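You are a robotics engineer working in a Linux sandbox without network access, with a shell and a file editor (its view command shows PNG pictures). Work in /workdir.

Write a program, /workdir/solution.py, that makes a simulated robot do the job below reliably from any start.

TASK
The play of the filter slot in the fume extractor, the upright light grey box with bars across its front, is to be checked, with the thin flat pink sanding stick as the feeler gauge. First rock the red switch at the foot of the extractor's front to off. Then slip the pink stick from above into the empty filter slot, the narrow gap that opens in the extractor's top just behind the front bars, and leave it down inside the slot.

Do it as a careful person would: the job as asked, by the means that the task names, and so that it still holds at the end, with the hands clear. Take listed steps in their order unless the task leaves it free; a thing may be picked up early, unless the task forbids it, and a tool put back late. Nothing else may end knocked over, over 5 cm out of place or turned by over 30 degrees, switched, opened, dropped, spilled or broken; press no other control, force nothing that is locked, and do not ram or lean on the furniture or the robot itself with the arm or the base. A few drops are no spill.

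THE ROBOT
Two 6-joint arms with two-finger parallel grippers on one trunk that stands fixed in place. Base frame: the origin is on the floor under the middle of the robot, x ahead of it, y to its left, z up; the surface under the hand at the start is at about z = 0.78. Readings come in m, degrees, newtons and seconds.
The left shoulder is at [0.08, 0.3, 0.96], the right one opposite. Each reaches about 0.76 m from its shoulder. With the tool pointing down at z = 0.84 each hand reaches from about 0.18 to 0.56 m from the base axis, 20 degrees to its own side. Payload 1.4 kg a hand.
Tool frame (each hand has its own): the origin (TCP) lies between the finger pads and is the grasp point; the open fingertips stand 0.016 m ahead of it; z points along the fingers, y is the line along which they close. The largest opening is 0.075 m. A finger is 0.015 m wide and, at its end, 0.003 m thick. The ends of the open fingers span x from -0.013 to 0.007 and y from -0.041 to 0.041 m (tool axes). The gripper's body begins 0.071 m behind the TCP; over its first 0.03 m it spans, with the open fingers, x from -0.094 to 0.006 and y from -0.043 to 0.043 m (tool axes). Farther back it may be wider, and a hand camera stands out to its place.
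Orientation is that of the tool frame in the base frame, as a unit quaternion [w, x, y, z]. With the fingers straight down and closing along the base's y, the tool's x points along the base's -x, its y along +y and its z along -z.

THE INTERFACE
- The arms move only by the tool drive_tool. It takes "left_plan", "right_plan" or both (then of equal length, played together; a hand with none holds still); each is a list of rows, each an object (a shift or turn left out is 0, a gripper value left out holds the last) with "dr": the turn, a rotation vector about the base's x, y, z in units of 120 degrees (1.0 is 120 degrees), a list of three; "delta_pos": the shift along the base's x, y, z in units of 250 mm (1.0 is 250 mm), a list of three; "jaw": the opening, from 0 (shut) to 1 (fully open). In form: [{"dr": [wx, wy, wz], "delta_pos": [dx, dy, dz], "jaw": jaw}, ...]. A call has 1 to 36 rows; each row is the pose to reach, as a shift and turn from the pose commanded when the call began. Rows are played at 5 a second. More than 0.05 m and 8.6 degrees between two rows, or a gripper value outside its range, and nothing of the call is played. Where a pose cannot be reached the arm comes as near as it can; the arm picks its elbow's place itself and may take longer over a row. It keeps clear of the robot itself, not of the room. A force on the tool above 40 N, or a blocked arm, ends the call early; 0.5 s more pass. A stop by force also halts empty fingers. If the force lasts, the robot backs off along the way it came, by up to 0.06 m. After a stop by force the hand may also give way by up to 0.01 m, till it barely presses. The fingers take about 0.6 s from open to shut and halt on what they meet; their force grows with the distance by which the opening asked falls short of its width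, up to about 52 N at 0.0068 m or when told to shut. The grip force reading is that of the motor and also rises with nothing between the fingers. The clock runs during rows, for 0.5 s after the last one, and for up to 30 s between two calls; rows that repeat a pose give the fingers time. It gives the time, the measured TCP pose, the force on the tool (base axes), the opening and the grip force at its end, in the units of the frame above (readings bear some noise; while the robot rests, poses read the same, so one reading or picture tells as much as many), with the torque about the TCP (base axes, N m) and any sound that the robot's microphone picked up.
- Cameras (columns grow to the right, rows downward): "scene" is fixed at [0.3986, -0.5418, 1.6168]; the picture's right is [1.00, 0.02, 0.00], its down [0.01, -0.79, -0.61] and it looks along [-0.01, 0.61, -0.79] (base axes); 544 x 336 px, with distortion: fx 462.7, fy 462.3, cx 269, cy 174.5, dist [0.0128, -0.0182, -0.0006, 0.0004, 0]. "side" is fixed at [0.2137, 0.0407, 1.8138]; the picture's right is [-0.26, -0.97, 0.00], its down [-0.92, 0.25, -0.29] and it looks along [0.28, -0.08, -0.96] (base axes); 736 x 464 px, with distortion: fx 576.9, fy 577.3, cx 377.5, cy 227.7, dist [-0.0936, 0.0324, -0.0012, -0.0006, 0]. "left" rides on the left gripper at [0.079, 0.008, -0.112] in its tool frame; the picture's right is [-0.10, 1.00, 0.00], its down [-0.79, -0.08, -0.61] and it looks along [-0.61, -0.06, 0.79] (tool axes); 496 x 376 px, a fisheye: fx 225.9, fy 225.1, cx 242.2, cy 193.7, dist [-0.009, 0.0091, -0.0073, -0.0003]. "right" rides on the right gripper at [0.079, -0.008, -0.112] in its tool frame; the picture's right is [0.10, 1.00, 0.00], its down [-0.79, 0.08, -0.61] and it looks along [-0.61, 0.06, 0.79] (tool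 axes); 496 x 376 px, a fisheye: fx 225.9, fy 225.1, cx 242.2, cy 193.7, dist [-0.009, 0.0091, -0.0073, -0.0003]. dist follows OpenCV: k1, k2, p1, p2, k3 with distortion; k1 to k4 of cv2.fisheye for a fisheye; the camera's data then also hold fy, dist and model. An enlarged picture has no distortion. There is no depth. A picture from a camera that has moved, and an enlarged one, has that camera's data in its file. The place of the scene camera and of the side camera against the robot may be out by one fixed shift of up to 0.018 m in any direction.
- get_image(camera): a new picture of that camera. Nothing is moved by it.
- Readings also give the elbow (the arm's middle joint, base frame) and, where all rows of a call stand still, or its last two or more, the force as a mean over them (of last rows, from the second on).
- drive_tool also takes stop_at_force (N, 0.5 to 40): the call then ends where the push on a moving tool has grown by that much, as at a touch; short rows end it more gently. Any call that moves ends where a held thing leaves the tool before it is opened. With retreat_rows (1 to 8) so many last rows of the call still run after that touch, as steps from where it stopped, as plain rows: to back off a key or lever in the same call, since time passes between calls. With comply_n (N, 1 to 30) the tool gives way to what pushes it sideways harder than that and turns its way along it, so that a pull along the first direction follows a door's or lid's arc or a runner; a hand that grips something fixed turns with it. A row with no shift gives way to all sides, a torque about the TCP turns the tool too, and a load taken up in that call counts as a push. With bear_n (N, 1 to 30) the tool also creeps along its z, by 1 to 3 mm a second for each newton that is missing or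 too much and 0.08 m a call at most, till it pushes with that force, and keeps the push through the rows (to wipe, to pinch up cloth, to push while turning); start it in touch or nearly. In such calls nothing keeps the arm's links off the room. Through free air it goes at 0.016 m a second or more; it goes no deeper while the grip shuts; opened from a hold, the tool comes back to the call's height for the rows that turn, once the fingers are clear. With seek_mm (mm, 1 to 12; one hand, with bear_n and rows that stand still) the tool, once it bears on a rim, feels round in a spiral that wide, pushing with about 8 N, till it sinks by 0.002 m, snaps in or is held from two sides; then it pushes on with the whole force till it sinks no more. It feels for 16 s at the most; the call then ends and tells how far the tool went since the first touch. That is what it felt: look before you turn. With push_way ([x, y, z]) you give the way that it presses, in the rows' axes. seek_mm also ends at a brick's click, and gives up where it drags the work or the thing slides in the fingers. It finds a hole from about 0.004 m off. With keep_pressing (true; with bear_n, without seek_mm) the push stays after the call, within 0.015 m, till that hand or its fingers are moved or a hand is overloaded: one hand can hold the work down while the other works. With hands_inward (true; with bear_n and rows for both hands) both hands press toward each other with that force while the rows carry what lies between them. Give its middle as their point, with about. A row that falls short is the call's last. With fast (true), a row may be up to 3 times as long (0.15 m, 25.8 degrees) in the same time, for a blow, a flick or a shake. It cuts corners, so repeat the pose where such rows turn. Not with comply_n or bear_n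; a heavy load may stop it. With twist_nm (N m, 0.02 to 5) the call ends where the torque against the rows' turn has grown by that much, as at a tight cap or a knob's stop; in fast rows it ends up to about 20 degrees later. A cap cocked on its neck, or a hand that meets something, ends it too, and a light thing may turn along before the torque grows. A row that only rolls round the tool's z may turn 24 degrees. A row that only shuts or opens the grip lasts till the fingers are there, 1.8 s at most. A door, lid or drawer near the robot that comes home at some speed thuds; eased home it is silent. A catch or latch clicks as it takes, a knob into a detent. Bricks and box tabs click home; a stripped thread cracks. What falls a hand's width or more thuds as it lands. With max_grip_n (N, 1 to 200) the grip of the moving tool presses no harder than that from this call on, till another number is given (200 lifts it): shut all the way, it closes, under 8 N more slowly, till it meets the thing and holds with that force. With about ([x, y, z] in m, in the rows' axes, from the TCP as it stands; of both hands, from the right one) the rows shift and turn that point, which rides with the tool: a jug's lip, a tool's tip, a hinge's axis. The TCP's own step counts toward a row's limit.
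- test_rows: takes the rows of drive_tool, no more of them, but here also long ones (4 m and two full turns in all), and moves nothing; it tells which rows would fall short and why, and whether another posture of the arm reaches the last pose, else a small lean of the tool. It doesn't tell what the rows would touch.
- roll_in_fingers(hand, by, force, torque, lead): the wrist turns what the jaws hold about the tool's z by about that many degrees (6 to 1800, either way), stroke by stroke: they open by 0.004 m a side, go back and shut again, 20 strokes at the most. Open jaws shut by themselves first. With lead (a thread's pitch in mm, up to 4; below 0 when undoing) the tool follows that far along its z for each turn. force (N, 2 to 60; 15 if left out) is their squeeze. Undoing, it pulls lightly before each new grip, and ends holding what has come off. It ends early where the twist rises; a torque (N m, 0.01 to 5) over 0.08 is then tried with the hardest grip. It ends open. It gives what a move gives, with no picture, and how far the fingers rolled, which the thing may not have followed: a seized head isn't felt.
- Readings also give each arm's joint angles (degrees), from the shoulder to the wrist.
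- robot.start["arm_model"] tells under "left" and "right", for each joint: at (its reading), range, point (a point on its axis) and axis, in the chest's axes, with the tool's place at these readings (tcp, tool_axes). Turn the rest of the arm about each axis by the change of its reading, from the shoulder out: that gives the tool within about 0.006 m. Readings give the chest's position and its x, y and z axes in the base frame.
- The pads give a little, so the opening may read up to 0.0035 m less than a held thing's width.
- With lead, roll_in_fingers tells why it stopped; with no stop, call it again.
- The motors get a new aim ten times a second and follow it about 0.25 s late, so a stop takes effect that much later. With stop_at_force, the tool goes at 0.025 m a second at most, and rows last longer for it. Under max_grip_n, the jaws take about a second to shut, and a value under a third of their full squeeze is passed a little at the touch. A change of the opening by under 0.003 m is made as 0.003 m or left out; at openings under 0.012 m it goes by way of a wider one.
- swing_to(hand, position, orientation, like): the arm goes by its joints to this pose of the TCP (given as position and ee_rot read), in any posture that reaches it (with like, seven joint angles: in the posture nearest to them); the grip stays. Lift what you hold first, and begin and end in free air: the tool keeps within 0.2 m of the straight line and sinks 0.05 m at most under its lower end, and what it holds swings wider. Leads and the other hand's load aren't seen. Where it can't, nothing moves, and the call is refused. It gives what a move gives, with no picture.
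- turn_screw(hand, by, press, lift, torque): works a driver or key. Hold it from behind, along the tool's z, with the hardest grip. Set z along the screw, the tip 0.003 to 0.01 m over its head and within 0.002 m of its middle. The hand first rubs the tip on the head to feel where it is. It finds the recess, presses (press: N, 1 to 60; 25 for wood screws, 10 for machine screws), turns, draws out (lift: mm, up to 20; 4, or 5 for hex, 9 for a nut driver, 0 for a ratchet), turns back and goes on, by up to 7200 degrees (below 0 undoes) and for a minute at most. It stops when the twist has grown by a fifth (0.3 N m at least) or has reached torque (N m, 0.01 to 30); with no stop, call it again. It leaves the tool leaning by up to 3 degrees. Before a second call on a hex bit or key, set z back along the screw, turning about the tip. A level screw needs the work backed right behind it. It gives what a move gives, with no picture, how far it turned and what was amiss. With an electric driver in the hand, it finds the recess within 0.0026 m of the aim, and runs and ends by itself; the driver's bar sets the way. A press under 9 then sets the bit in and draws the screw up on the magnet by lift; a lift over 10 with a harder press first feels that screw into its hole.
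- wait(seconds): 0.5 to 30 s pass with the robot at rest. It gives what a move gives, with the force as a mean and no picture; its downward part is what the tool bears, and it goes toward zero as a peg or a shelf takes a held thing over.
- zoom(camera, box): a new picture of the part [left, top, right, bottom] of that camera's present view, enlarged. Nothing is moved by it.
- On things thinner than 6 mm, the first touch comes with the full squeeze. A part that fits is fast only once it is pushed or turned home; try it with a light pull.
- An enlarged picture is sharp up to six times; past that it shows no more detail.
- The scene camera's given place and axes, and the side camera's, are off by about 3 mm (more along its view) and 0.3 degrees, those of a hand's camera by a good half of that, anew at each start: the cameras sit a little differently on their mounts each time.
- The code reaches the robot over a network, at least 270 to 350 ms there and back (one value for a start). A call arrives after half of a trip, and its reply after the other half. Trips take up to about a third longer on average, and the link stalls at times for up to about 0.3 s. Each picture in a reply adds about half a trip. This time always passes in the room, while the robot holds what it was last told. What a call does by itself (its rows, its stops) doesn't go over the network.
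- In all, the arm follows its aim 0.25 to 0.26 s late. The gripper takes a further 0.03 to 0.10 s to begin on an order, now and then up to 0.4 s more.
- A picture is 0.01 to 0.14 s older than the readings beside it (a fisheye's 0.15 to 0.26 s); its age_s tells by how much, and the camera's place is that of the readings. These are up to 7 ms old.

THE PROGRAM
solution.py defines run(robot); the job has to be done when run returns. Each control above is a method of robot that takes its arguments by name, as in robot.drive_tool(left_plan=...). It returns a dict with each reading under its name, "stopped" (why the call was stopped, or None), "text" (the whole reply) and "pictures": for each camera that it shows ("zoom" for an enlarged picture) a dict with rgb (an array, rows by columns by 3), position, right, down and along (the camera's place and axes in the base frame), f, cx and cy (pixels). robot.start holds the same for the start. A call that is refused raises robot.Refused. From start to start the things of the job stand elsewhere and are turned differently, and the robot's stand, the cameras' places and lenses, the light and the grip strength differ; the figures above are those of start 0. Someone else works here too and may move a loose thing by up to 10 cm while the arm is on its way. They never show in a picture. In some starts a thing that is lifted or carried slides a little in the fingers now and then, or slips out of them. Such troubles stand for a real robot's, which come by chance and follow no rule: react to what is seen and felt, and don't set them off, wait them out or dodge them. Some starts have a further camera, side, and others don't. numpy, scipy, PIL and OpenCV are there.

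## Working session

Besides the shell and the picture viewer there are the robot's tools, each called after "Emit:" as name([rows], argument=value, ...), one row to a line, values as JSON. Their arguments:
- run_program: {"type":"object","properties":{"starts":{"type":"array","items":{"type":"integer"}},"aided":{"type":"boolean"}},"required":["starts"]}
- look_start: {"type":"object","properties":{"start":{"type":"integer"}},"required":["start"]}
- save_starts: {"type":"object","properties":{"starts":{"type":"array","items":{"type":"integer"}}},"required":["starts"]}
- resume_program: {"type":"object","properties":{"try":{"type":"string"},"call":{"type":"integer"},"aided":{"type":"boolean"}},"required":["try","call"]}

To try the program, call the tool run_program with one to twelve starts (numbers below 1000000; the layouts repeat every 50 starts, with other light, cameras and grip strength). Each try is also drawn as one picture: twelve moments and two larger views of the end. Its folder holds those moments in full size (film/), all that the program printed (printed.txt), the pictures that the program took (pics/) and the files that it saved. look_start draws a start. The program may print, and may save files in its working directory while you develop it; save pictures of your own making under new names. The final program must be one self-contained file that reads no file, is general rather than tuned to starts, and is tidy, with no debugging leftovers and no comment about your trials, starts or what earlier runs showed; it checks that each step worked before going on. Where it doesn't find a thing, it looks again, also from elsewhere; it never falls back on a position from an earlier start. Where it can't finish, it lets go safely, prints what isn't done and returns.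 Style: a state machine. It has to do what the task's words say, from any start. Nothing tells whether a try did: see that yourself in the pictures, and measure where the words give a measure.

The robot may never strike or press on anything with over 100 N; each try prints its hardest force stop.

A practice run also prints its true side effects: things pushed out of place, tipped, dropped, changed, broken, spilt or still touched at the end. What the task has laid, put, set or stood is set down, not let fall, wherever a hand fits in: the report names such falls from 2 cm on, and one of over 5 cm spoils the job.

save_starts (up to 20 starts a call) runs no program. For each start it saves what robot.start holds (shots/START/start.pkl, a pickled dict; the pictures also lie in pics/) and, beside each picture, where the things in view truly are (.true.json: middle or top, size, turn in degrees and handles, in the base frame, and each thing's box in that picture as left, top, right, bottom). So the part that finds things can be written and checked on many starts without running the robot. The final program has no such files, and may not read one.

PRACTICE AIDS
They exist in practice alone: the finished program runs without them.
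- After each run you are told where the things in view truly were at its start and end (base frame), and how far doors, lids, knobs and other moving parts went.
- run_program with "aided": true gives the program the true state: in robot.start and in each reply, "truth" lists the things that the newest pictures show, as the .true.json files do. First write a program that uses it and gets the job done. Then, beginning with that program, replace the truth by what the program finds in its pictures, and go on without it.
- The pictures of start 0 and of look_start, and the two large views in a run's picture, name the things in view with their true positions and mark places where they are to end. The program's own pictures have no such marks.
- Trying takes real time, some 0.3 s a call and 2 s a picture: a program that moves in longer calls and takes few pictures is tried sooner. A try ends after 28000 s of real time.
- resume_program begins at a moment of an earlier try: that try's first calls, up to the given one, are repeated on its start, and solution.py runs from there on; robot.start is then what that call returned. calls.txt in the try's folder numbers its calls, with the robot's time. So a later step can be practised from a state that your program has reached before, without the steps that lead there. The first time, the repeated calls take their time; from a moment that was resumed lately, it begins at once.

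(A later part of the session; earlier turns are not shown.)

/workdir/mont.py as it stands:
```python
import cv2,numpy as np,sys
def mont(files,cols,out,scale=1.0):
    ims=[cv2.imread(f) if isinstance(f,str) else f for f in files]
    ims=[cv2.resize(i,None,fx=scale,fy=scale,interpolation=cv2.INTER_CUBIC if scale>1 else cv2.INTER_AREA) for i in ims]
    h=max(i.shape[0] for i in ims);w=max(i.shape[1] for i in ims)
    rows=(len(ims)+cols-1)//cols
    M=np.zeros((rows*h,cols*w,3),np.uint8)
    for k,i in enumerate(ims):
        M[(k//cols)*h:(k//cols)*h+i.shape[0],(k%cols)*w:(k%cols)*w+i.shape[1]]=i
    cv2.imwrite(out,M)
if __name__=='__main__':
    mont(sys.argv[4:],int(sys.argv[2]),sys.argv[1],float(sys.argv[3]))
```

```bash
cd /workdir && sed -n 150,230p runs/016_start12004/log.txt | cut -c1-200; ls runs/016_start12004 runs/016_start12004/pics | head -60; cat dev.py; cat tail.py
```

```text
  174s l n8 tip [-47.9  59.3 310.4] F [-2.6  6.  -2.4] w 18.1 g 51 foot [-56.8  80.2 183.8] ax [ -7.1   9.8 -56. ] 
  176s l n4 tip [-49.1  60.  338.5] F [-1.7  6.5 -3.1] w 18.1 g 51 foot [-58.9  81.3 212. ] ax [ -7.5  10.  -55.9] 
  177s l n3 tip [-49.7  60.  356. ] F [-3.1  5.5 -4.5] w 18.1 g 51 foot [-59.   81.6 229.6] ax [ -7.3  10.2 -55.9] 
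  179s l n3 tip [-49.6  60.2 371.5] F [-3.6  6.5 -4.5] w 18.1 g 51 foot [-58.9  81.9 245. ] ax [ -7.3  10.2 -55.9] 
  180s l n5 tip [-113.1   47.2  363. ] F [ 3.1 -5.3  2.8] w 18.1 g 51 foot [-107.6   50.   234.5] ax [ -0.8   1.8 -57.3] 
== lay_handy 
  187s l n25 tip [-94.3 257.4  61.4] F [-0.7  0.1  1. ] w 18.1 g 51 foot [-125.6  133.    52. ] ax [-14.  -55.5  -0.9] 
  188s l n3 tip [-96.3 257.   24.3] F [ 0.  -0.7  2.1] w 18.1 g 51 foot [-128.6  132.7   16.9] ax [-14.4 -55.5  -0.1] 
  189s l n2 tip [-95.1 256.5  17.7] F [-0.2 -1.1  1. ] w 18.1 g 51 foot [-128.5  132.5   10.7] ax [-14.9 -55.3   0.1] 
  191s l n2 tip [-94.1 256.6  14. ] F [ 0.  -0.4  1.6] w 18.1 g 51 foot [-127.5  132.6    6.9] ax [-14.9 -55.3   0.1] 
  192s l n2 tip [-94.6 256.4   8.9] F [-0.4 -0.2  2.7] w 18.1 g 51 foot [-128.1  132.4    1.8] ax [-15.  -55.3   0.1] 
  193s l n2 tip [-94.  254.8   8.2] F [ 2.9 -0.1  2.5] w 18.1 g 51 foot [-127.2  130.7    2.1] ax [-14.9 -55.3   0.5] 
  194s l n2 tip [-94.7 254.5   5.3] F [ 0.6 -0.3  3.1] w 18.1 g 51 foot [-127.9  130.3    0.1] ax [-14.8 -55.3   0.9] 
  196s l n2 tip [-95.2 254.6   0.7] F [-2.5  0.5  3.2] w 18.1 g 51 foot [-128.1  130.4   -5. ] ax [-14.7 -55.4   0.7] 
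  197s l n2 tip [-95.  255.   -3.6] F [-2.5  0.5  2.3] w 18.1 g 51 foot [-128.   130.8   -9.7] ax [-14.7 -55.4   0.5] 
  198s l n2 tip [-94.7 255.1  -6.3] F [-1.2  0.2  4.6] w 18.1 g 51 foot [-128.   131.   -12.8] ax [-14.9 -55.3   0.4] 
!! setback touch_down the hand did not find the bench where it should be
!! setback lay_handy the hand did not find the bench where it should be
== recover 
== lay_handy 
  200s l n4 tip [-100.7  263.9   31.2] F [-1.3 -0.2 -1.4] w 18.1 g 51 foot [-133.5  140.1   19.6] ax [-14.6 -55.4  -1.9] 
  201s l n2 tip [-89.2 258.3  31.6] F [ 1.2 -0.2  1.3] w 18.1 g 51 foot [-122.9  134.6   21.7] ax [-15.1 -55.3  -1.2] 
  203s l n2 tip [-95.5 257.3  25.7] F [-2.   1.3  1.4] w 18.1 g 51 foot [-129.3  133.4   17.8] ax [-15.1 -55.3  -0.3] 
  204s l n2 tip [-96.3 256.9  19.4] F [-0.5  0.1  0.7] w 18.1 g 51 foot [-129.2  132.8   11.6] ax [-14.7 -55.4  -0.2] 
  205s l n2 tip [-93.8 255.3  16.2] F [-1.7  0.   1.8] w 18.1 g 51 foot [-126.5  131.1    9.5] ax [-14.6 -55.4   0.3] 
  207s l n2 tip [-94.  256.1  11.5] F [-0.5 -0.3  1.4] w 18.1 g 51 foot [-127.1  132.     4.8] ax [-14.8 -55.4   0.3] 
  208s l n2 tip [-95.  256.1   7. ] F [-0.4 -0.5  1.3] w 18.1 g 51 foot [-128.   132.     0.2] ax [-14.7 -55.4   0.2] 
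  209s l n2 tip [-95.5 256.    1.6] F [-0.6  0.3  1.1] w 18.1 g 52 foot [-128.9  132.    -5.4] ax [-14.9 -55.3   0.1] 
  210s l n2 tip [-95.8 256.2  -3.7] F [-0.3 -0.6  1.6] w 18.1 g 52 foot [-129.4  132.3  -10.9] ax [-15.  -55.3   0. ] 
  212s l n2 tip [-94.3 254.7  -5.3] F [-0.2  0.3  2.5] w 18.1 g 51 foot [-127.9  130.7  -11.4] ax [-15.  -55.3   0.5] 
  213s l n2 tip [-94.1 255.   -5.7] F [-0.2 -0.3  5.1] w 18.1 g 51 foot [-127.4  130.9  -11.5] ax [-14.9 -55.3   0.7] 
!! setback touch_down the hand did not find the bench where it should be
!! setback lay_handy the hand did not find the bench where it should be
== recover 
== lay_handy 
  215s l n4 tip [-100.2  260.2   33.5] F [-0.8 -0.5 -1.7] w 18.1 g 51 foot [-133.2  136.2   24.8] ax [-14.7 -55.4  -0.6] 
  216s l n2 tip [-89.3 256.5  33.6] F [ 0.9 -0.8  1.5] w 18.1 g 50 foot [-122.4  132.5   25.5] ax [-14.9 -55.3  -0.4] 
  217s l n2 tip [-95.6 258.   23.6] F [-1.7 -0.2  0.1] w 18.1 g 51 foot [-129.   134.1   15.4] ax [-14.9 -55.3  -0.4] 
  219s l n2 tip [-94.6 256.8  18.9] F [0.  0.5 0.4] w 18.1 g 51 foot [-127.9  132.8   10.8] ax [-14.9 -55.3  -0.4] 
  220s l n2 tip [-96.2 255.7  12.8] F [-2.1  1.   1.5] w 18.1 g 51 foot [-129.4  131.6    6.4] ax [-14.8 -55.4   0.4] 
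  221s l n2 tip [-96.6 256.2   8.2] F [-1.8  1.4  0.4] w 18.1 g 51 foot [-129.7  132.     1.9] ax [-14.8 -55.4   0.4] 
  222s l n2 tip [-92.3 255.3   5.1] F [ 0.  -0.4  2.5] w 18.1 g 51 foot [-125.5  131.3   -2.1] ax [-14.9 -55.3   0. ] 
  224s l n2 tip [-94.8 255.9  -0.3] F [-0.5  0.2  1. ] w 18.1 g 51 foot [-127.9  131.8   -7.6] ax [-14.8 -55.4  -0. ] 
  225s l n2 tip [-95.3 256.5  -3.9] F [-0.4 -0.1  1.6] w 18.1 g 50 foot [-128.4  132.4  -10.9] ax [-14.8 -55.4   0.1] 
  226s l n2 tip [-95.2 254.3  -5.6] F [-0.5  0.7  4.1] w 18.1 g 51 foot [-128.5  130.2  -11.7] ax [-14.9 -55.3   0.5] 
  228s l n2 tip [-94.9 255.1  -6.1] F [-3.9  1.   5.5] w 18.1 g 51 foot [-127.9  131.   -12.1] ax [-14.7 -55.4   0.6] 
!! setback touch_down the hand did not find the bench where it should be
!! setback lay_handy the hand did not find the bench where it should be
== recover 
== lay_handy 
  229s l n4 tip [-100.3  261.3   30.7] F [-0.2  0.2 -1.5] w 18.1 g 51 foot [-133.5  137.4   21.3] ax [-14.8 -55.4  -1. ] 
  231s l n2 tip [-91.3 257.6  31.1] F [-1.3  1.5  0.8] w 18.1 g 51 foot [-124.4  133.6   22.7] ax [-14.8 -55.3  -0.5] 
  232s l n2 tip [-92.3 257.3  26. ] F [ 2.6 -1.2  0.6] w 18.1 g 51 foot [-125.7  133.3   18.2] ax [-14.9 -55.3  -0.2] 
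  233s l n2 tip [-94.  255.8  25.1] F [-0.4  0.8  1.7] w 18.1 g 51 foot [-127.4  131.8   17.7] ax [-14.9 -55.3  -0.1] 
  234s l n2 tip [-95.8 256.3  20. ] F [ 0.5 -0.8  2.8] w 18.1 g 51 foot [-129.   132.2   12.9] ax [-14.8 -55.4   0.1] 
  236s l n2 tip [-94.7 256.1  15.1] F [ 0.3 -1.1  1.9] w 18.1 g 51 foot [-127.9  132.     8. ] ax [-14.8 -55.4   0.1] 
  237s l n2 tip [-95.  256.7  10.5] F [-0.3 -0.6  1.5] w 18.1 g 51 foot [-128.1  132.6    3.4] ax [-14.8 -55.4   0.1] 
  238s l n2 tip [-94.8 255.9   5.7] F [ 0.1 -0.6  1.6] w 18.1 g 50 foot [-128.   131.8   -1.4] ax [-14.8 -55.4   0.1] 
  239s l n2 tip [-94.9 256.2   0.5] F [-0.4  0.1  1.8] w 18.1 g 50 foot [-128.1  132.1   -6.6] ax [-14.8 -55.4   0.1] 
  241s l n2 tip [-95.6 256.4  -4.2] F [-0.2  0.2  2.4] w 18.1 g 50 foot [-128.8  132.3  -11.3] ax [-14.8 -55.4   0.1] 
  242s l n2 tip [-94.8 254.5  -5.7] F [-1.   0.1  3.5] w 18.1 g 51 foot [-127.7  130.3  -11.6] ax [-14.7 -55.4   0.6] 
!! setback touch_down the hand did not find the bench where it should be
!! setback lay_handy the hand did not find the bench where it should be
== recover 
== lay_handy 
  244s l n4 tip [-100.   258.3   36.6] F [ 0.7 -0.2 -2.7] w 18.1 g 51 foot [-133.1  134.2   29. ] ax [-14.7 -55.4  -0.2] 
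  245s l n2 tip [-90.5 255.3  35.6] F [-0.6  0.1  2.4] w 18.1 g 51 foot [-123.5  131.2   28.3] ax [-14.8 -55.4  -0. ] 
  246s l n2 tip [-95.9 257.   22.9] F [0.1 1.1 1.9] w 18.1 g 51 foot [-129.1  133.    15.4] ax [-14.8 -55.4  -0.1] 
  248s l n2 tip [-95.2 256.8  17.5] F [-1.6  0.5  1.5] w 18.1 g 51 foot [-128.4  132.8   10. ] ax [-14.8 -55.4  -0.1] 
  249s l n2 tip [-94.7 257.1  12.2] F [-0.9  0.2  1.7] w 18.1 g 51 foot [-127.7  133.     4.7] ax [-14.7 -55.4  -0.1] 
  250s l n2 tip [-93.5 255.8   8.3] F [ 0.6 -0.4  0.5] w 18.1 g 51 foot [-127.1  131.9    0.8] ax [-15.  -55.3  -0.1] 
  251s l n2 tip [-94.8 257.    2.7] F [0.1 0.6 1.1] w 18.1 g 51 foot [-128.4  133.    -4.7] ax [-15.  -55.3  -0.1] 
  253s l n2 tip [-95.3 257.   -2.5] F [-1.   0.2  1.8] w 18.1 g 52 foot [-128.5  132.9   -9.5] ax [-14.8 -55.4   0.1] 
  254s l n2 tip [-94.8 255.   -4.8] F [-0.3 -0.4  3.2] w 18.1 g 51 foot [-128.3  130.9  -11.3] ax [-15.  -55.3   0.3] 
  255s l n2 tip [-94.7 254.9  -5.7] F [-3.9  1.7  5.1] w 18.1 g 51 foot [-128.   130.8  -11.8] ax [-14.9 -55.3   0.5] 
!! setback touch_down the hand did not find the bench where it should be
!! setback lay_handy the hand did not find the bench where it should be
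== recover 
== lay_handy 
  257s l n4 tip [-100.1  259.2   34.1] F [ 0.8  0.2 -1.9] w 18.1 g 51 foot [-133.1  135.2   25.8] ax [-14.7 -55.4  -0.5] 
  258s l n2 tip [-89.3 255.3  34.4] F [0.2 0.4 1. ] w 18.1 g 51 foot [-122.5  131.3   26.9] ax [-14.9 -55.3  -0.1] 
runs/016_start12004:
calls.txt
film
film.png
log.txt
pics
printed.txt
solution.py
views.pkl

runs/016_start12004/pics:
000_left.json
000_left.png
000_right.json
000_right.png
000_scene.json
000_scene.png
000_side.json
000_side.png
005_right.json
005_right.png
008_right.json
008_right.png
010_right.json
010_right.png
011_zoom.json
011_zoom.png
014_right.json
014_right.png
031_right.json
031_right.png
032_zoom.json
032_zoom.png
036_left.json
036_left.png
039_left.json
039_left.png
041_left.json
041_left.png
044_left.json
044_left.png
055_left.json
055_left.png
056_zoom.json
056_zoom.png
072_left.json
072_left.png
075_left.json
075_left.png
078_left.json
078_left.png
087_left.json
087_left.png
088_zoom.json
088_zoom.png
092_left.json
092_left.png
093_zoom.json
093_zoom.png
096_left.json
import glob,pickle,json,time
exec(''.join(open(f).read() for f in sorted(glob.glob('/workdir/src/[a-w]_*.py'))))
from mont import mont
from lib import loadpic,truth
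np.set_printoptions(precision=4,suppress=True,linewidth=170)
def draw(view,items,S=2,mask=True):
    im=cv2.resize(view.rgb[:,:,::-1],None,fx=S,fy=S,interpolation=cv2.INTER_CUBIC)
    if mask:
        c,_=cv2.findContours(cv2.resize(view.clear,None,fx=S,fy=S,interpolation=cv2.INTER_NEAREST),cv2.RETR_LIST,cv2.CHAIN_APPROX_NONE);cv2.drawContours(im,c,-1,(255,0,255),1)
    for shape,place,col in items:
        o=Outline(shape,view,place)
        for u,n in zip((o.pixels+.5)*S-.5,o.normals):
            t=np.array([n[1],-n[0]])*2.5
            cv2.line(im,tuple(((u-t)*16).astype(int)),tuple(((u+t)*16).astype(int)),col,1,cv2.LINE_AA,4)
    return im
def label(im,s): cv2.putText(im,s,(5,18),0,0.6,(0,255,255),1,cv2.LINE_AA);return im
def gripper0(w):
    P=[corners([-.094,-.047,-.1],[.006,.047,-.062]),corners([-.075,-.03,-.2],[-.013,.03,-.1])]
    for s in(-1,1):
        P.append(np.vstack([corners([-.013,s*w/2,.016],[.007,s*(w/2+.003),.016]),corners([-.06,s*w/2,-.065],[.007,s*(w/2+.028),-.04])]))
    return P
class FakeRobot:
    class Refused(Exception):pass
    def __init__(s,n): s.start=pickle.load(open(f'/workdir/shots/{n}/start.pkl','rb'))
def setup(n):
    link=Link(FakeRobot(n));T=truth(n)
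    return Hand(link,'left'),Hand(link,'right'),pose(rz(3),[*T['fume extractor']['centre'][:2],.78]),pose(rz(T['pink']['yaw']),T['pink']['centre'])
def loadview(d):
    V=View(d['V'])
    for P in gripper_solids(d['w']):V.hide(carry(inverse(d['mount']),P),3)
    return V


# ======== development only ========
import pickle as _pk, time as _time, traceback as _tb
_plain_run = run
def run(robot):
    np.set_printoptions(precision=1,suppress=True,linewidth=220)
    LOG=open('log.txt','w');data=[];J=[]
    def log(*a): print(*a,file=LOG,flush=True)
    def inE(T):
        E=inverse(J[0].extractor)@T;return E
    def stick_truth(link):
        t=[t for t in link.reading.get('truth',[]) if t['name']=='sanding stick'];e=[t for t in link.reading.get('truth',[]) if t['name']=='fume extractor']
        if e: J[1:]=[pose(rz(e[0]['yaw']+90),[*e[0]['centre'][:2],.78])]
        if not t or len(J)<2: return ''
        t=min(t,key=lambda t:carry(inverse(J[1]),t['centre'])[0])
        c=carry(inverse(J[1]),t['centre'])
        return '' if c[0]>.06 and c[1]<0 else f"TRUE {c*1000} yaw {t['yaw']-3} tilt {t['tilt']} foot {(t['foot_top_z'][0]-.78)*1000:.0f}"
    _call=Link.call
    def call(self,name,**a):
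        r=_call(self,name,**a)
        if name=='drive_tool' and J:
            side='left' if 'left_plan' in a else 'right';h=getattr(J[0],side)
            T=h.pose() if J[0].extractor is None else inE(h.pose())
            snd=[l for l in r['text'].split('\n') if l.startswith('heard')]
            ld='' if h.load is None else f"foot {carry(T@h.load,[HALF[0],0,0])*1000} ax {(T@h.load)[:3,0]*57.3}"
            log(f"  {r['t']:.0f}s {side[0]} n{len(a[side+'_plan'])} tip",carry(T,FINGERTIP)*1000,'F',np.array(r[side+'_force']),'w %.1f g %.0f'%(r[side+'_width']*1000,r[side+'_grip_force']),ld,r['stopped'] or '',*snd)
        return r
    Link.call=call
    _look=Hand.look
    def look(h,box=None):
        V=_look(h,box)
        data.append(dict(tag=state[0],side=h.side,cam=h.camera(),TE=J[0].extractor,mount=h.mount,w=h.reading('width'),load=h.load,stick=J[0].stick,truth=h.link.reading.get('truth'),
            V=dict(rgb=V.rgb,f=V.focal[0],fy=V.focal[1],cx=V.centre[0],cy=V.centre[1],model=V.model,dist=V.dist,right=V.frame[:3,0],down=V.frame[:3,1],along=V.frame[:3,2],position=V.frame[:3,3])))
        log(f'  look {len(data)-1}',h.side[0],box or '',stick_truth(h.link))
        return V
    Hand.look=look
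    _cor=Hand.correct
    def correct(h,c): _cor(h,c);log('    fix',h.offset*1000,turn_of(h.twist))
    Hand.correct=correct
    state=['']
    def wrap(name):
        f=getattr(Job,name)
        def g(self,*a,**k):
            if not J: J.append(self)
            if not a and not k and name not in('run','foot'):
                state[0]=name
                ex=''
                if self.stick is not None and name in('choose_grasp','close_in','take'):
                    E=inE(self.stick);ex=f"stick {E[:3,3]*1000} {heading(E[:3,0]):.0f}"
                    if name=='close_in': ex+=f" grasp {carry(self.grasp,FINGERTIP)[0]*1000:.0f} lean {np.degrees(np.arcsin(self.grasp[0,2])):.0f} {'direct' if self.spot is None else 'shift'}"
                log('==',name,ex)
            try: r=f(self,*a,**k)
            except Setback as e:
                log('!! setback',name,e);raise
            if name=='check': log('    slotted',self.slotted)
            if name=='read_switch': log('    rocker',r)
            if name=='see_load':
                h=a[0];E=inE(h.pose()@h.load);S=inverse(h.load)
                log('    load tip',carry(S,FINGERTIP)*1000,'lean %.1f'%np.degrees(np.arcsin(S[0,2])),'side %.1f'%np.degrees(np.arcsin(S[0,1])),'centre',E[:3,3]*1000,'ax',E[:3,0]*57.3)
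            return r
        g.__name__=name;setattr(Job,name,g)
    for n,f in list(vars(Job).items()):
        if callable(f) and not n.startswith('_') and not isinstance(f,staticmethod): wrap(n)
    t0=_time.process_time()
    try: _plain_run(robot)
    except Exception: log(_tb.format_exc());raise
    finally:
        log('cpu',round(_time.process_time()-t0));_pk.dump(data,open('views.pkl','wb'))
```

```bash
cd /workdir && cat src/a_geom.py src/c_view.py src/d_fit.py src/e_things.py
```

```text
import contextlib
import itertools

import cv2
import numpy as np
from scipy.linalg import block_diag
from scipy.spatial.transform import Rotation

# --------------------------------------------------------------------------
# Geometry
# --------------------------------------------------------------------------

UP = np.array([0.0, 0.0, 1.0])
DOWN = np.diag([-1.0, 1.0, -1.0])       # the tool with its fingers straight down


def turn(vector):
    """The rotation matrix of a rotation vector in degrees."""
    return cv2.Rodrigues(np.radians(np.asarray(vector, float)))[0]


def turn_of(matrix):
    """The rotation vector, in degrees, of a rotation matrix."""
    return Rotation.from_matrix(matrix).as_rotvec(degrees=True)


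def rx(angle):
    return turn([angle, 0, 0])


def ry(angle):
    return turn([0, angle, 0])


def rz(angle):
    return turn([0, 0, angle])


def pose(rotation=None, place=(0, 0, 0)):
    frame = np.eye(4)
    if rotation is not None:
        frame[:3, :3] = rotation
    frame[:3, 3] = place
    return frame


def inverse(frame):
    return pose(frame[:3, :3].T, -frame[:3, :3].T @ frame[:3, 3])


def carry(frame, points):
    return np.asarray(points, float) @ frame[:3, :3].T + frame[:3, 3]


def shifted(frame, shift):
    return pose(frame[:3, :3], frame[:3, 3] + shift)


def turned(frame, rotation, pivot):
    return pose(rotation, pivot - rotation @ pivot) @ frame


def unit(vectors):
    vectors = np.asarray(vectors, float)
    return vectors / (np.linalg.norm(vectors, axis=-1, keepdims=True) + 1e-12)


def squared_up(matrix):
    left, _, right = np.linalg.svd(matrix)
    return left @ right


def heading(vector):
    return np.degrees(np.arctan2(vector[1], vector[0]))


def ramp(values, start, full):
    """0 at `start` and beyond, rising to 1 at `full`."""
    return np.clip((values - start) / (full - start), 0, 1)


def corners(low, high):
    return np.array(list(itertools.product(*zip(low, high))), float)


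def box_distance(points, low, high):
    outside = np.maximum(np.asarray(low) - points, points - np.asarray(high))
    return np.linalg.norm(np.maximum(outside, 0), axis=-1)


# --------------------------------------------------------------------------
# Pictures
# --------------------------------------------------------------------------

def magenta(colours):
    """1 for grey and brown, more for pink, less for yellow and blue, in warm light as in cold."""
    red, green, blue = np.moveaxis(np.maximum(colours, 1), -1, 0)
    return red * blue / green ** 2


class View:
    """One picture with its camera. `frame` is the camera's reported pose."""

    def __init__(self, picture):
        self.rgb = np.ascontiguousarray(picture["rgb"], np.uint8)
        self.size = np.array(self.rgb.shape[1::-1])
        self.focal = np.array([picture["f"], picture.get("fy") or picture["f"]], float)
        self.centre = np.array([picture["cx"], picture["cy"]], float)
        self.model = picture.get("model")
        self.dist = picture.get("dist")
        axes = np.stack([picture["right"], picture["down"], picture["along"]], 1)
        self.frame = pose(squared_up(axes), picture["position"])
        self.smooth = cv2.GaussianBlur(self.rgb.astype(np.float32), (0, 0), 0.6)
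        tones = magenta(self.smooth[::4, ::4])
        self.tint = np.median(np.r_[tones[np.abs(tones - 1) < 0.12], 1.0])
        self.clear = np.zeros(self.rgb.shape[:2], np.uint8)
        self.clear[2:-2, 2:-2] = 1
        if self.model == "fisheye":
            lit = cv2.blur(self.smooth.max(2), (3, 3)) > 12
            rows, cols = np.indices(lit.shape)
            radius = np.hypot(cols - self.centre[0], rows - self.centre[1]).astype(int)
            share = np.bincount(radius.ravel(), lit.ravel()) / np.bincount(radius.ravel())
            self.clear[radius > np.flatnonzero(share > 0.5).max() - 4] = 0
        self.maps = None

    def project(self, points):
        """Pixels of points given in the camera's axes."""
        flat, depth = points[..., :2], points[..., 2:]
        if self.model == "fisheye":
            radius = np.linalg.norm(flat, axis=-1, keepdims=True) + 1e-9
            angle = np.minimum(np.arctan2(radius, depth), 1.5)
            gain = np.polyval([*self.dist[::-1], 1.0], angle * angle)
            flat = flat * (angle * gain / radius)
        else:
            flat = flat / np.maximum(depth, 1e-3)
            if self.model == "radial":
                k1, k2, p1, p2, k3 = self.dist
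                x, y = flat[..., 0], flat[..., 1]
                r2 = np.minimum(x * x + y * y, 1.0)
                gain = 1 + r2 * (k1 + r2 * (k2 + r2 * k3))
                flat = np.stack([x * gain + 2 * p1 * x * y + p2 * (r2 + 2 * x * x),
                                 y * gain + 2 * p2 * x * y + p1 * (r2 + 2 * y * y)], -1)
        return self.centre + self.focal * flat

    def rays(self, pixels):
        """Unit rays, in the camera's axes, through pixels."""
        pixels = np.atleast_2d(pixels).astype(float)
        flat = (pixels - self.centre) / self.focal
        for _ in range(6):
            if self.model == "fisheye":
                angle = np.linalg.norm(flat, axis=1, keepdims=True) + 1e-9
                rays = np.hstack([flat * np.sin(angle) / angle, np.cos(angle)])
            else:
                rays = unit(np.hstack([flat, np.ones((len(flat), 1))]))
            flat = flat + (pixels - self.project(rays)) / self.focal
        return rays

    def on_level(self, pixels, height, camera):
        """Where the rays through pixels meet a level, for a camera pose."""
        rays = self.rays(pixels) @ camera[:3, :3].T
        reach = (height - camera[2, 3]) / np.minimum(rays[:, 2], -1e-3)
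        return camera[:3, 3] + rays * reach[:, None]

    def pick(self, image, pixels):
        """The nearest pixels' values, held to the picture's border."""
        spot = np.clip(np.rint(pixels), 0, self.size - 1).astype(int)
        return image[spot[..., 1], spot[..., 0]]

    def colours(self, pixels):
        """Colours between pixels; `pixels` has the shape (m, n, 2)."""
        return cv2.remap(self.smooth, pixels.astype(np.float32), None, cv2.INTER_CUBIC,
                         borderMode=cv2.BORDER_REPLICATE)

    def patch(self, place, xs, ys, zs):
        """The colours on a flat grid in a pose's axes, and which of them are in view."""
        pixels = self.project(carry(place, np.stack(np.meshgrid(xs, ys, zs), -1).squeeze()))
        return self.colours(pixels), self.pick(self.clear, pixels) > 0

    def outline(self, points):
        """The mask of the convex solid on these points (camera's axes)."""
        steps = np.linspace(0, 1, 7)[:, None, None, None]
        dense = (points[None, :, None] * steps + points[None, None] * (1 - steps)).reshape(-1, 3)
        pixels = np.clip(self.project(dense[dense[:, 2] > 0.005]), -3000, 3000)
        mask = np.zeros_like(self.clear)
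        if len(pixels) > 2:
            cv2.fillConvexPoly(mask, cv2.convexHull(np.rint(pixels).astype(np.int32)), 1)
        return mask

    def hide(self, points, margin=4):
        """Leave out what a convex solid (camera's axes) covers."""
        grown = cv2.dilate(self.outline(points), np.ones((2 * margin + 1,) * 2, np.uint8))
        self.clear[grown > 0] = 0

    def edge_distances(self):
        """Per edge direction, each pixel's distance to the nearest such edge."""
        if self.maps is None:
            root = np.sqrt(np.maximum(self.smooth, 0)) * 16
            dx, dy = (cv2.Sobel(root, cv2.CV_32F, a, 1 - a) for a in (1, 0))
            best = np.argmax(dx * dx + dy * dy, 2)[..., None]
            dx, dy = (np.take_along_axis(d, best, 2)[..., 0] for d in (dx, dy))
            edges = cv2.Canny(dx.astype(np.int16), dy.astype(np.int16), 25, 50,
                              L2gradient=True) > 0
            angle = np.arctan2(dy, dx)
            maps = []
            for k in range(EDGE_BINS):
                near = np.abs(np.sin(angle - k * np.pi / EDGE_BINS)) < 0.3
                maps.append(cv2.distanceTransform((~(edges & near)).astype(np.uint8),
                                                  cv2.DIST_L2, 3))
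            self.maps = np.stack(maps)
        return self.maps


# --------------------------------------------------------------------------
# Fitting a known shape to the edges in a picture
# --------------------------------------------------------------------------

EDGE_BINS = 12


class Shape:
    """Rounded boxes (low, high, radius) and dark rods along y (x, z, half length, radius)."""

    def __init__(self, boxes, rods=(), screens=(), spacing=0.008):
        self.solids = [(np.array(low), np.array(high)) for low, high, *_ in [*boxes, *screens]]
        rows = []
        for low, high, radius in boxes:
            for axis, sign_a, sign_b in itertools.product(range(3), (-1, 1), (-1, 1)):
                a, b = [k for k in range(3) if k != axis]
                length = high[axis] - low[axis] - 2 * radius
                count = int(np.ceil(length / spacing))
                for k in range(count):
                    point = np.zeros(3)
                    point[axis] = low[axis] + radius + (k + 0.5) * length / count
                    point[a] = (high if sign_a > 0 else low)[a] - sign_a * radius
                    point[b] = (high if sign_b > 0 else low)[b] - sign_b * radius
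                    rows.append([*point, *np.eye(3)[axis], *sign_a * np.eye(3)[a],
                                 *sign_b * np.eye(3)[b], radius, 0])
        for x, z, half, radius in rods:
            for y, side in itertools.product(np.linspace(-half, half, 12), (-1, 1)):
                rows.append([x, y, z, 0, 1, 0, 0, 0, 0, 0, 0, 0, radius, side])
        rows = np.array(rows)
        self.core, self.along, self.face_a, self.face_b = np.split(rows[:, :12], 4, 1)
        self.radius, self.rod_side = rows[:, 12:13], rows[:, 13]

    def hidden(self, points, eye):
        """Which points a box hides from an eye, all in the shape's axes."""
        way = eye - points
        way[np.abs(way) < 1e-9] = 1e-9
        hit = np.zeros(len(points), bool)
        for low, high in self.solids:
            near, far = (low - points) / way, (high - points) / way
            enter, leave = np.minimum(near, far).max(1), np.maximum(near, far).min(1)
            hit |= (enter < leave) & (leave > 0) & (enter < 1)
        return hit

    def edges(self, eye):
        """All edge points as seen from an eye, their outward ways and their weights."""
        look = eye - self.core
        shown = ((np.sum(look * self.face_a, 1) > self.radius[:, 0]).astype(int)
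                 + (np.sum(look * self.face_b, 1) > self.radius[:, 0]))
        middle = unit(self.face_a + self.face_b)
        across = unit(np.cross(self.along, look))
        rod = self.rod_side != 0
        across *= np.where(rod, self.rod_side, np.sign(np.sum(across * middle, 1)))[:, None]
        points = self.core + self.radius * np.where((shown == 2)[:, None], middle, across)
        probe = points + np.where(rod[:, None], 0, (0.45 * self.radius + 0.0005) * middle)
        weight = np.where(rod, 0.5, np.choose(shown, [0.0, 1.0, 0.3]))
        return points, across, weight * ~self.hidden(probe, eye)


class Outline:
    """The edge points of a shape that a view should show, for a pose in the camera's axes."""

    def __init__(self, shape, view, place):
        points, across, weight = shape.edges(inverse(place)[:3, 3])
        seen = carry(place, points)
        pixels = view.project(seen)
        along = view.project(seen + 0.001 * shape.along @ place[:3, :3].T) - pixels
        outward = view.project(seen + 0.001 * across @ place[:3, :3].T) - pixels
        normals = unit(along[:, ::-1] * [1, -1])
        normals *= np.sign(np.sum(normals * outward, 1))[:, None]
        stretch = np.linalg.norm(along, axis=1) / (np.linalg.norm(outward, axis=1) + 1e-9)
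        weight = weight * np.minimum(1.0, 1.5 * stretch)
        self.keep = (weight > 0) & (view.pick(view.clear, pixels) > 0) & (seen[:, 2] > 0.01)
        self.share = weight[self.keep].sum() / (weight.sum() + 1e-9)
        self.points, self.pixels, self.normals = (a[self.keep] for a in (seen, pixels, normals))
        self.weight, self.dark = weight[self.keep], shape.rod_side[self.keep] != 0

    def match(self, view, reach):
        """Per point: the offset along its normal to the best edge, and that edge's strength."""
        offsets = np.arange(-np.ceil(reach) - 1.5, np.ceil(reach) + 1.6, 0.5)
        line = self.pixels[:, None] + offsets[None, :, None] * self.normals[:, None]
        beside = (self.normals[:, ::-1] * [1, -1])[:, None]
        profile = sum(view.colours(line + k * beside) for k in (-1.5, 0, 1.5)) / 3
        slope = profile[:, 2:] - profile[:, :-2]
        level = np.sqrt(np.maximum(profile.mean((1, 2)), 20) / 100)[:, None]
        strength = np.where(self.dark[:, None], np.maximum(slope.mean(2), 0),
                            np.sqrt(np.mean(slope * slope, 2))) / level
        before, here, after = strength[:, :-2], strength[:, 1:-1], strength[:, 2:]
        peak = (here > before) & (here >= after)
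        spot = offsets[2:-2] + 0.25 * (before - after) / np.minimum(before - 2 * here + after,
                                                                     -1e-6)
        sure = np.clip((here - 1.5) / 6, 0, 1) * peak
        merit = sure * np.sqrt(np.minimum(here, 30)) * np.exp(-2 * (offsets[2:-2] / reach) ** 2)
        best = np.arange(len(merit)), np.argmax(merit, 1)
        return np.clip(spot[best], -reach - 1, reach + 1), sure[best]

    def slopes(self, view, pivot):
        """How the points move along their normals per degree of turn and per mm of shift."""
        ways = [np.cross(np.radians(axis), self.points - pivot) for axis in np.eye(3)]
        ways += [np.broadcast_to(0.001 * axis, self.points.shape) for axis in np.eye(3)]
        moved = view.project(self.points + 0.01 * np.stack(ways)) - self.pixels
        return 100 * np.sum(moved * self.normals, 2).T


def refine(shape, view, place, doubt=(6.0, 15.0), reaches=(6, 4, 3, 2, 1.5, 1.5)):
    """Settle a shape's pose (camera's axes) on the picture's edges; gives pose and quality.

    `doubt` holds the degrees and the mm by which the pose may be off, each as one number or
    as three for the shape's axes.
    """
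    first, quality = place, 0.0
    prior = block_diag(*((first[:3, :3] / np.square(part)) @ first[:3, :3].T for part in doubt))
    for reach in reaches:
        outline = Outline(shape, view, place)
        if len(outline.weight) < 12:
            return place, 0.0
        offset, sure = outline.match(view, reach)
        slopes = outline.slopes(view, place[:3, 3])
        strayed = np.r_[turn_of(place[:3, :3] @ first[:3, :3].T),
                        1000 * (place[:3, 3] - first[:3, 3])]
        step = np.zeros(6)
        for spread in (0.6 * reach, 0.4 * reach, 0.3 * reach):
            weight = outline.weight * sure / (1 + ((offset - slopes @ step) / spread) ** 2) ** 2
            step = np.linalg.solve((slopes.T * weight) @ slopes + prior,
                                   (slopes.T * weight) @ offset - prior @ strayed)
        place = pose(turn(step[:3]) @ place[:3, :3], place[:3, 3] + step[3:] / 1000)
        close = np.exp(-((offset - slopes @ step) / 0.8) ** 2)
        quality = np.sum(outline.weight * sure * close) / outline.weight.sum()
    return place, quality


def scatter(shape, view, place, pivot, doubt, count=1500, rounds=5):
    """Search round a pose for the picture's edges; gives distinct (cost, pose), best first.

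    `doubt` holds the degrees of turn about the pivot, the mm of shift, and the mm of
    further shift along the line of sight to the pivot.
    """
    outline = Outline(shape, view, place)
    if len(outline.weight) < 30:
        return []
    dice = np.random.default_rng(0)
    chosen = dice.choice(len(outline.weight), min(200, len(outline.weight)), replace=False,
                         p=outline.weight / outline.weight.sum())
    points, normals = outline.points[chosen] - pivot, outline.normals[chosen]
    bins = np.rint(np.arctan2(normals[:, 1], normals[:, 0]) * EDGE_BINS / np.pi).astype(int)
    maps, spread = view.edge_distances(), np.repeat(doubt, (3, 3, 1))
    tries = dice.normal(size=(count, 7))
    for k in range(rounds):
        moves = tries * spread
        turns = Rotation.from_rotvec(moves[:, :3], degrees=True).as_matrix()
        shifts = (moves[:, 3:6] + moves[:, 6:] * unit(pivot)) / 1000
        pixels = view.project(points @ turns.transpose(0, 2, 1) + pivot + shifts[:, None])
        spot = np.clip(np.rint(pixels), 0, view.size - 1).astype(int)
        gap = np.minimum(maps[bins % EDGE_BINS, spot[..., 1], spot[..., 0]] / (9 * 0.75 ** k), 1)
        cost = np.where(view.pick(view.clear, pixels) > 0, gap, 0.7).mean(1)
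        order = np.argsort(cost + 0.004 * np.sum(tries ** 2, 1))
        if k < rounds - 1:
            parents = tries[order[:count // 25]]
            tries = np.repeat(parents, 25, 0)
            tries += dice.normal(size=tries.shape) * 0.3 * 0.65 ** k
            tries[::25] = parents
    found = []
    for k in order[:150]:
        if all(np.abs(pixels[k] - pixels[j]).mean() > 1.5 for j in found):
            found.append(k)
    return [(cost[k], shifted(turned(place, turns[k], pivot), shifts[k])) for k in found[:5]]


def track(shape, view, place, doubt=(3.0, 8.0, 0.0)):
    """The best pose near one expected from the arm's readings, and its quality."""
    starts = [place] + [found for _, found in scatter(shape, view, place, np.zeros(3), doubt)]
    return max((refine(shape, view, start) for start in starts), key=lambda fit: fit[1])


# --------------------------------------------------------------------------
# The things of the job
# --------------------------------------------------------------------------

BENCH = 0.78                            # rough height of the bench, for the first looks

# The extractor's axes: origin under its middle, x from its front to its back, z up.
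CASE = np.array([-0.045, -0.1, 0.0]), np.array([0.045, 0.1, 0.205])
EXTRACTOR = Shape(
    boxes=[([-0.045, -0.1, 0.0007], [0.045, 0.1, 0.0412], 0.0024),
           ([-0.045, 0.0884, 0.0412], [0.045, 0.1, 0.1955], 0.0019),
           ([-0.045, -0.1, 0.0412], [0.045, -0.0884, 0.1955], 0.0019),
           ([-0.0171, -0.1, 0.1965], [0.045, 0.1, 0.205], 0.0015)],
    rods=[(x, 0.056 + 0.0312 * k, 0.08, 0.0015) for x in (-0.042, -0.015) for k in range(5)])
SLOT = np.array([-0.040, -0.088, 0.044]), np.array([-0.017, 0.088, 0.205])
SLOT_MIDDLE = (SLOT[0][0] + SLOT[1][0]) / 2
TOP_BAR = np.array([-0.042, 0.0, 0.1825])
ROCKER_PIVOT = np.array([-0.0465, -0.068, 0.0223])
ROCKER = np.array([-0.0072, -0.0074, -0.0122]), np.array([-0.002, 0.0074, 0.0122])
ROCKER_ON = 12.0                        # degrees about y; off is as far the other way

# The stick's axes: origin in its middle, x along it, z up as it lies.
HALF = np.array([0.07, 0.0095, 0.003])
SPINE = np.linspace(-1, 1, 9)[:, None] * [HALF[0], 0, 0]
STICK = Shape([(HALF * [-1, -1, 0.8], HALF, 0.0002)], spacing=0.003)    # its upper pink face


def gripper_solids(width):
    """Convex solids (tool axes) that cover what a hand's camera sees of its own gripper."""
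    solids = [corners([-0.094, -0.047, -0.1], [0.006, 0.047, -0.062]),
              corners([-0.075, -0.03, -0.2], [-0.013, 0.03, -0.1])]
    for side in (-1, 1):
        pad = side * width / 2
        solids.append(np.vstack([
            corners([-0.008, pad, 0.016], [0.006, pad + side * 0.003, 0.016]),
            corners([-0.06, pad, -0.065], [0.007, pad + side * 0.028, -0.04])]))
    return solids
```

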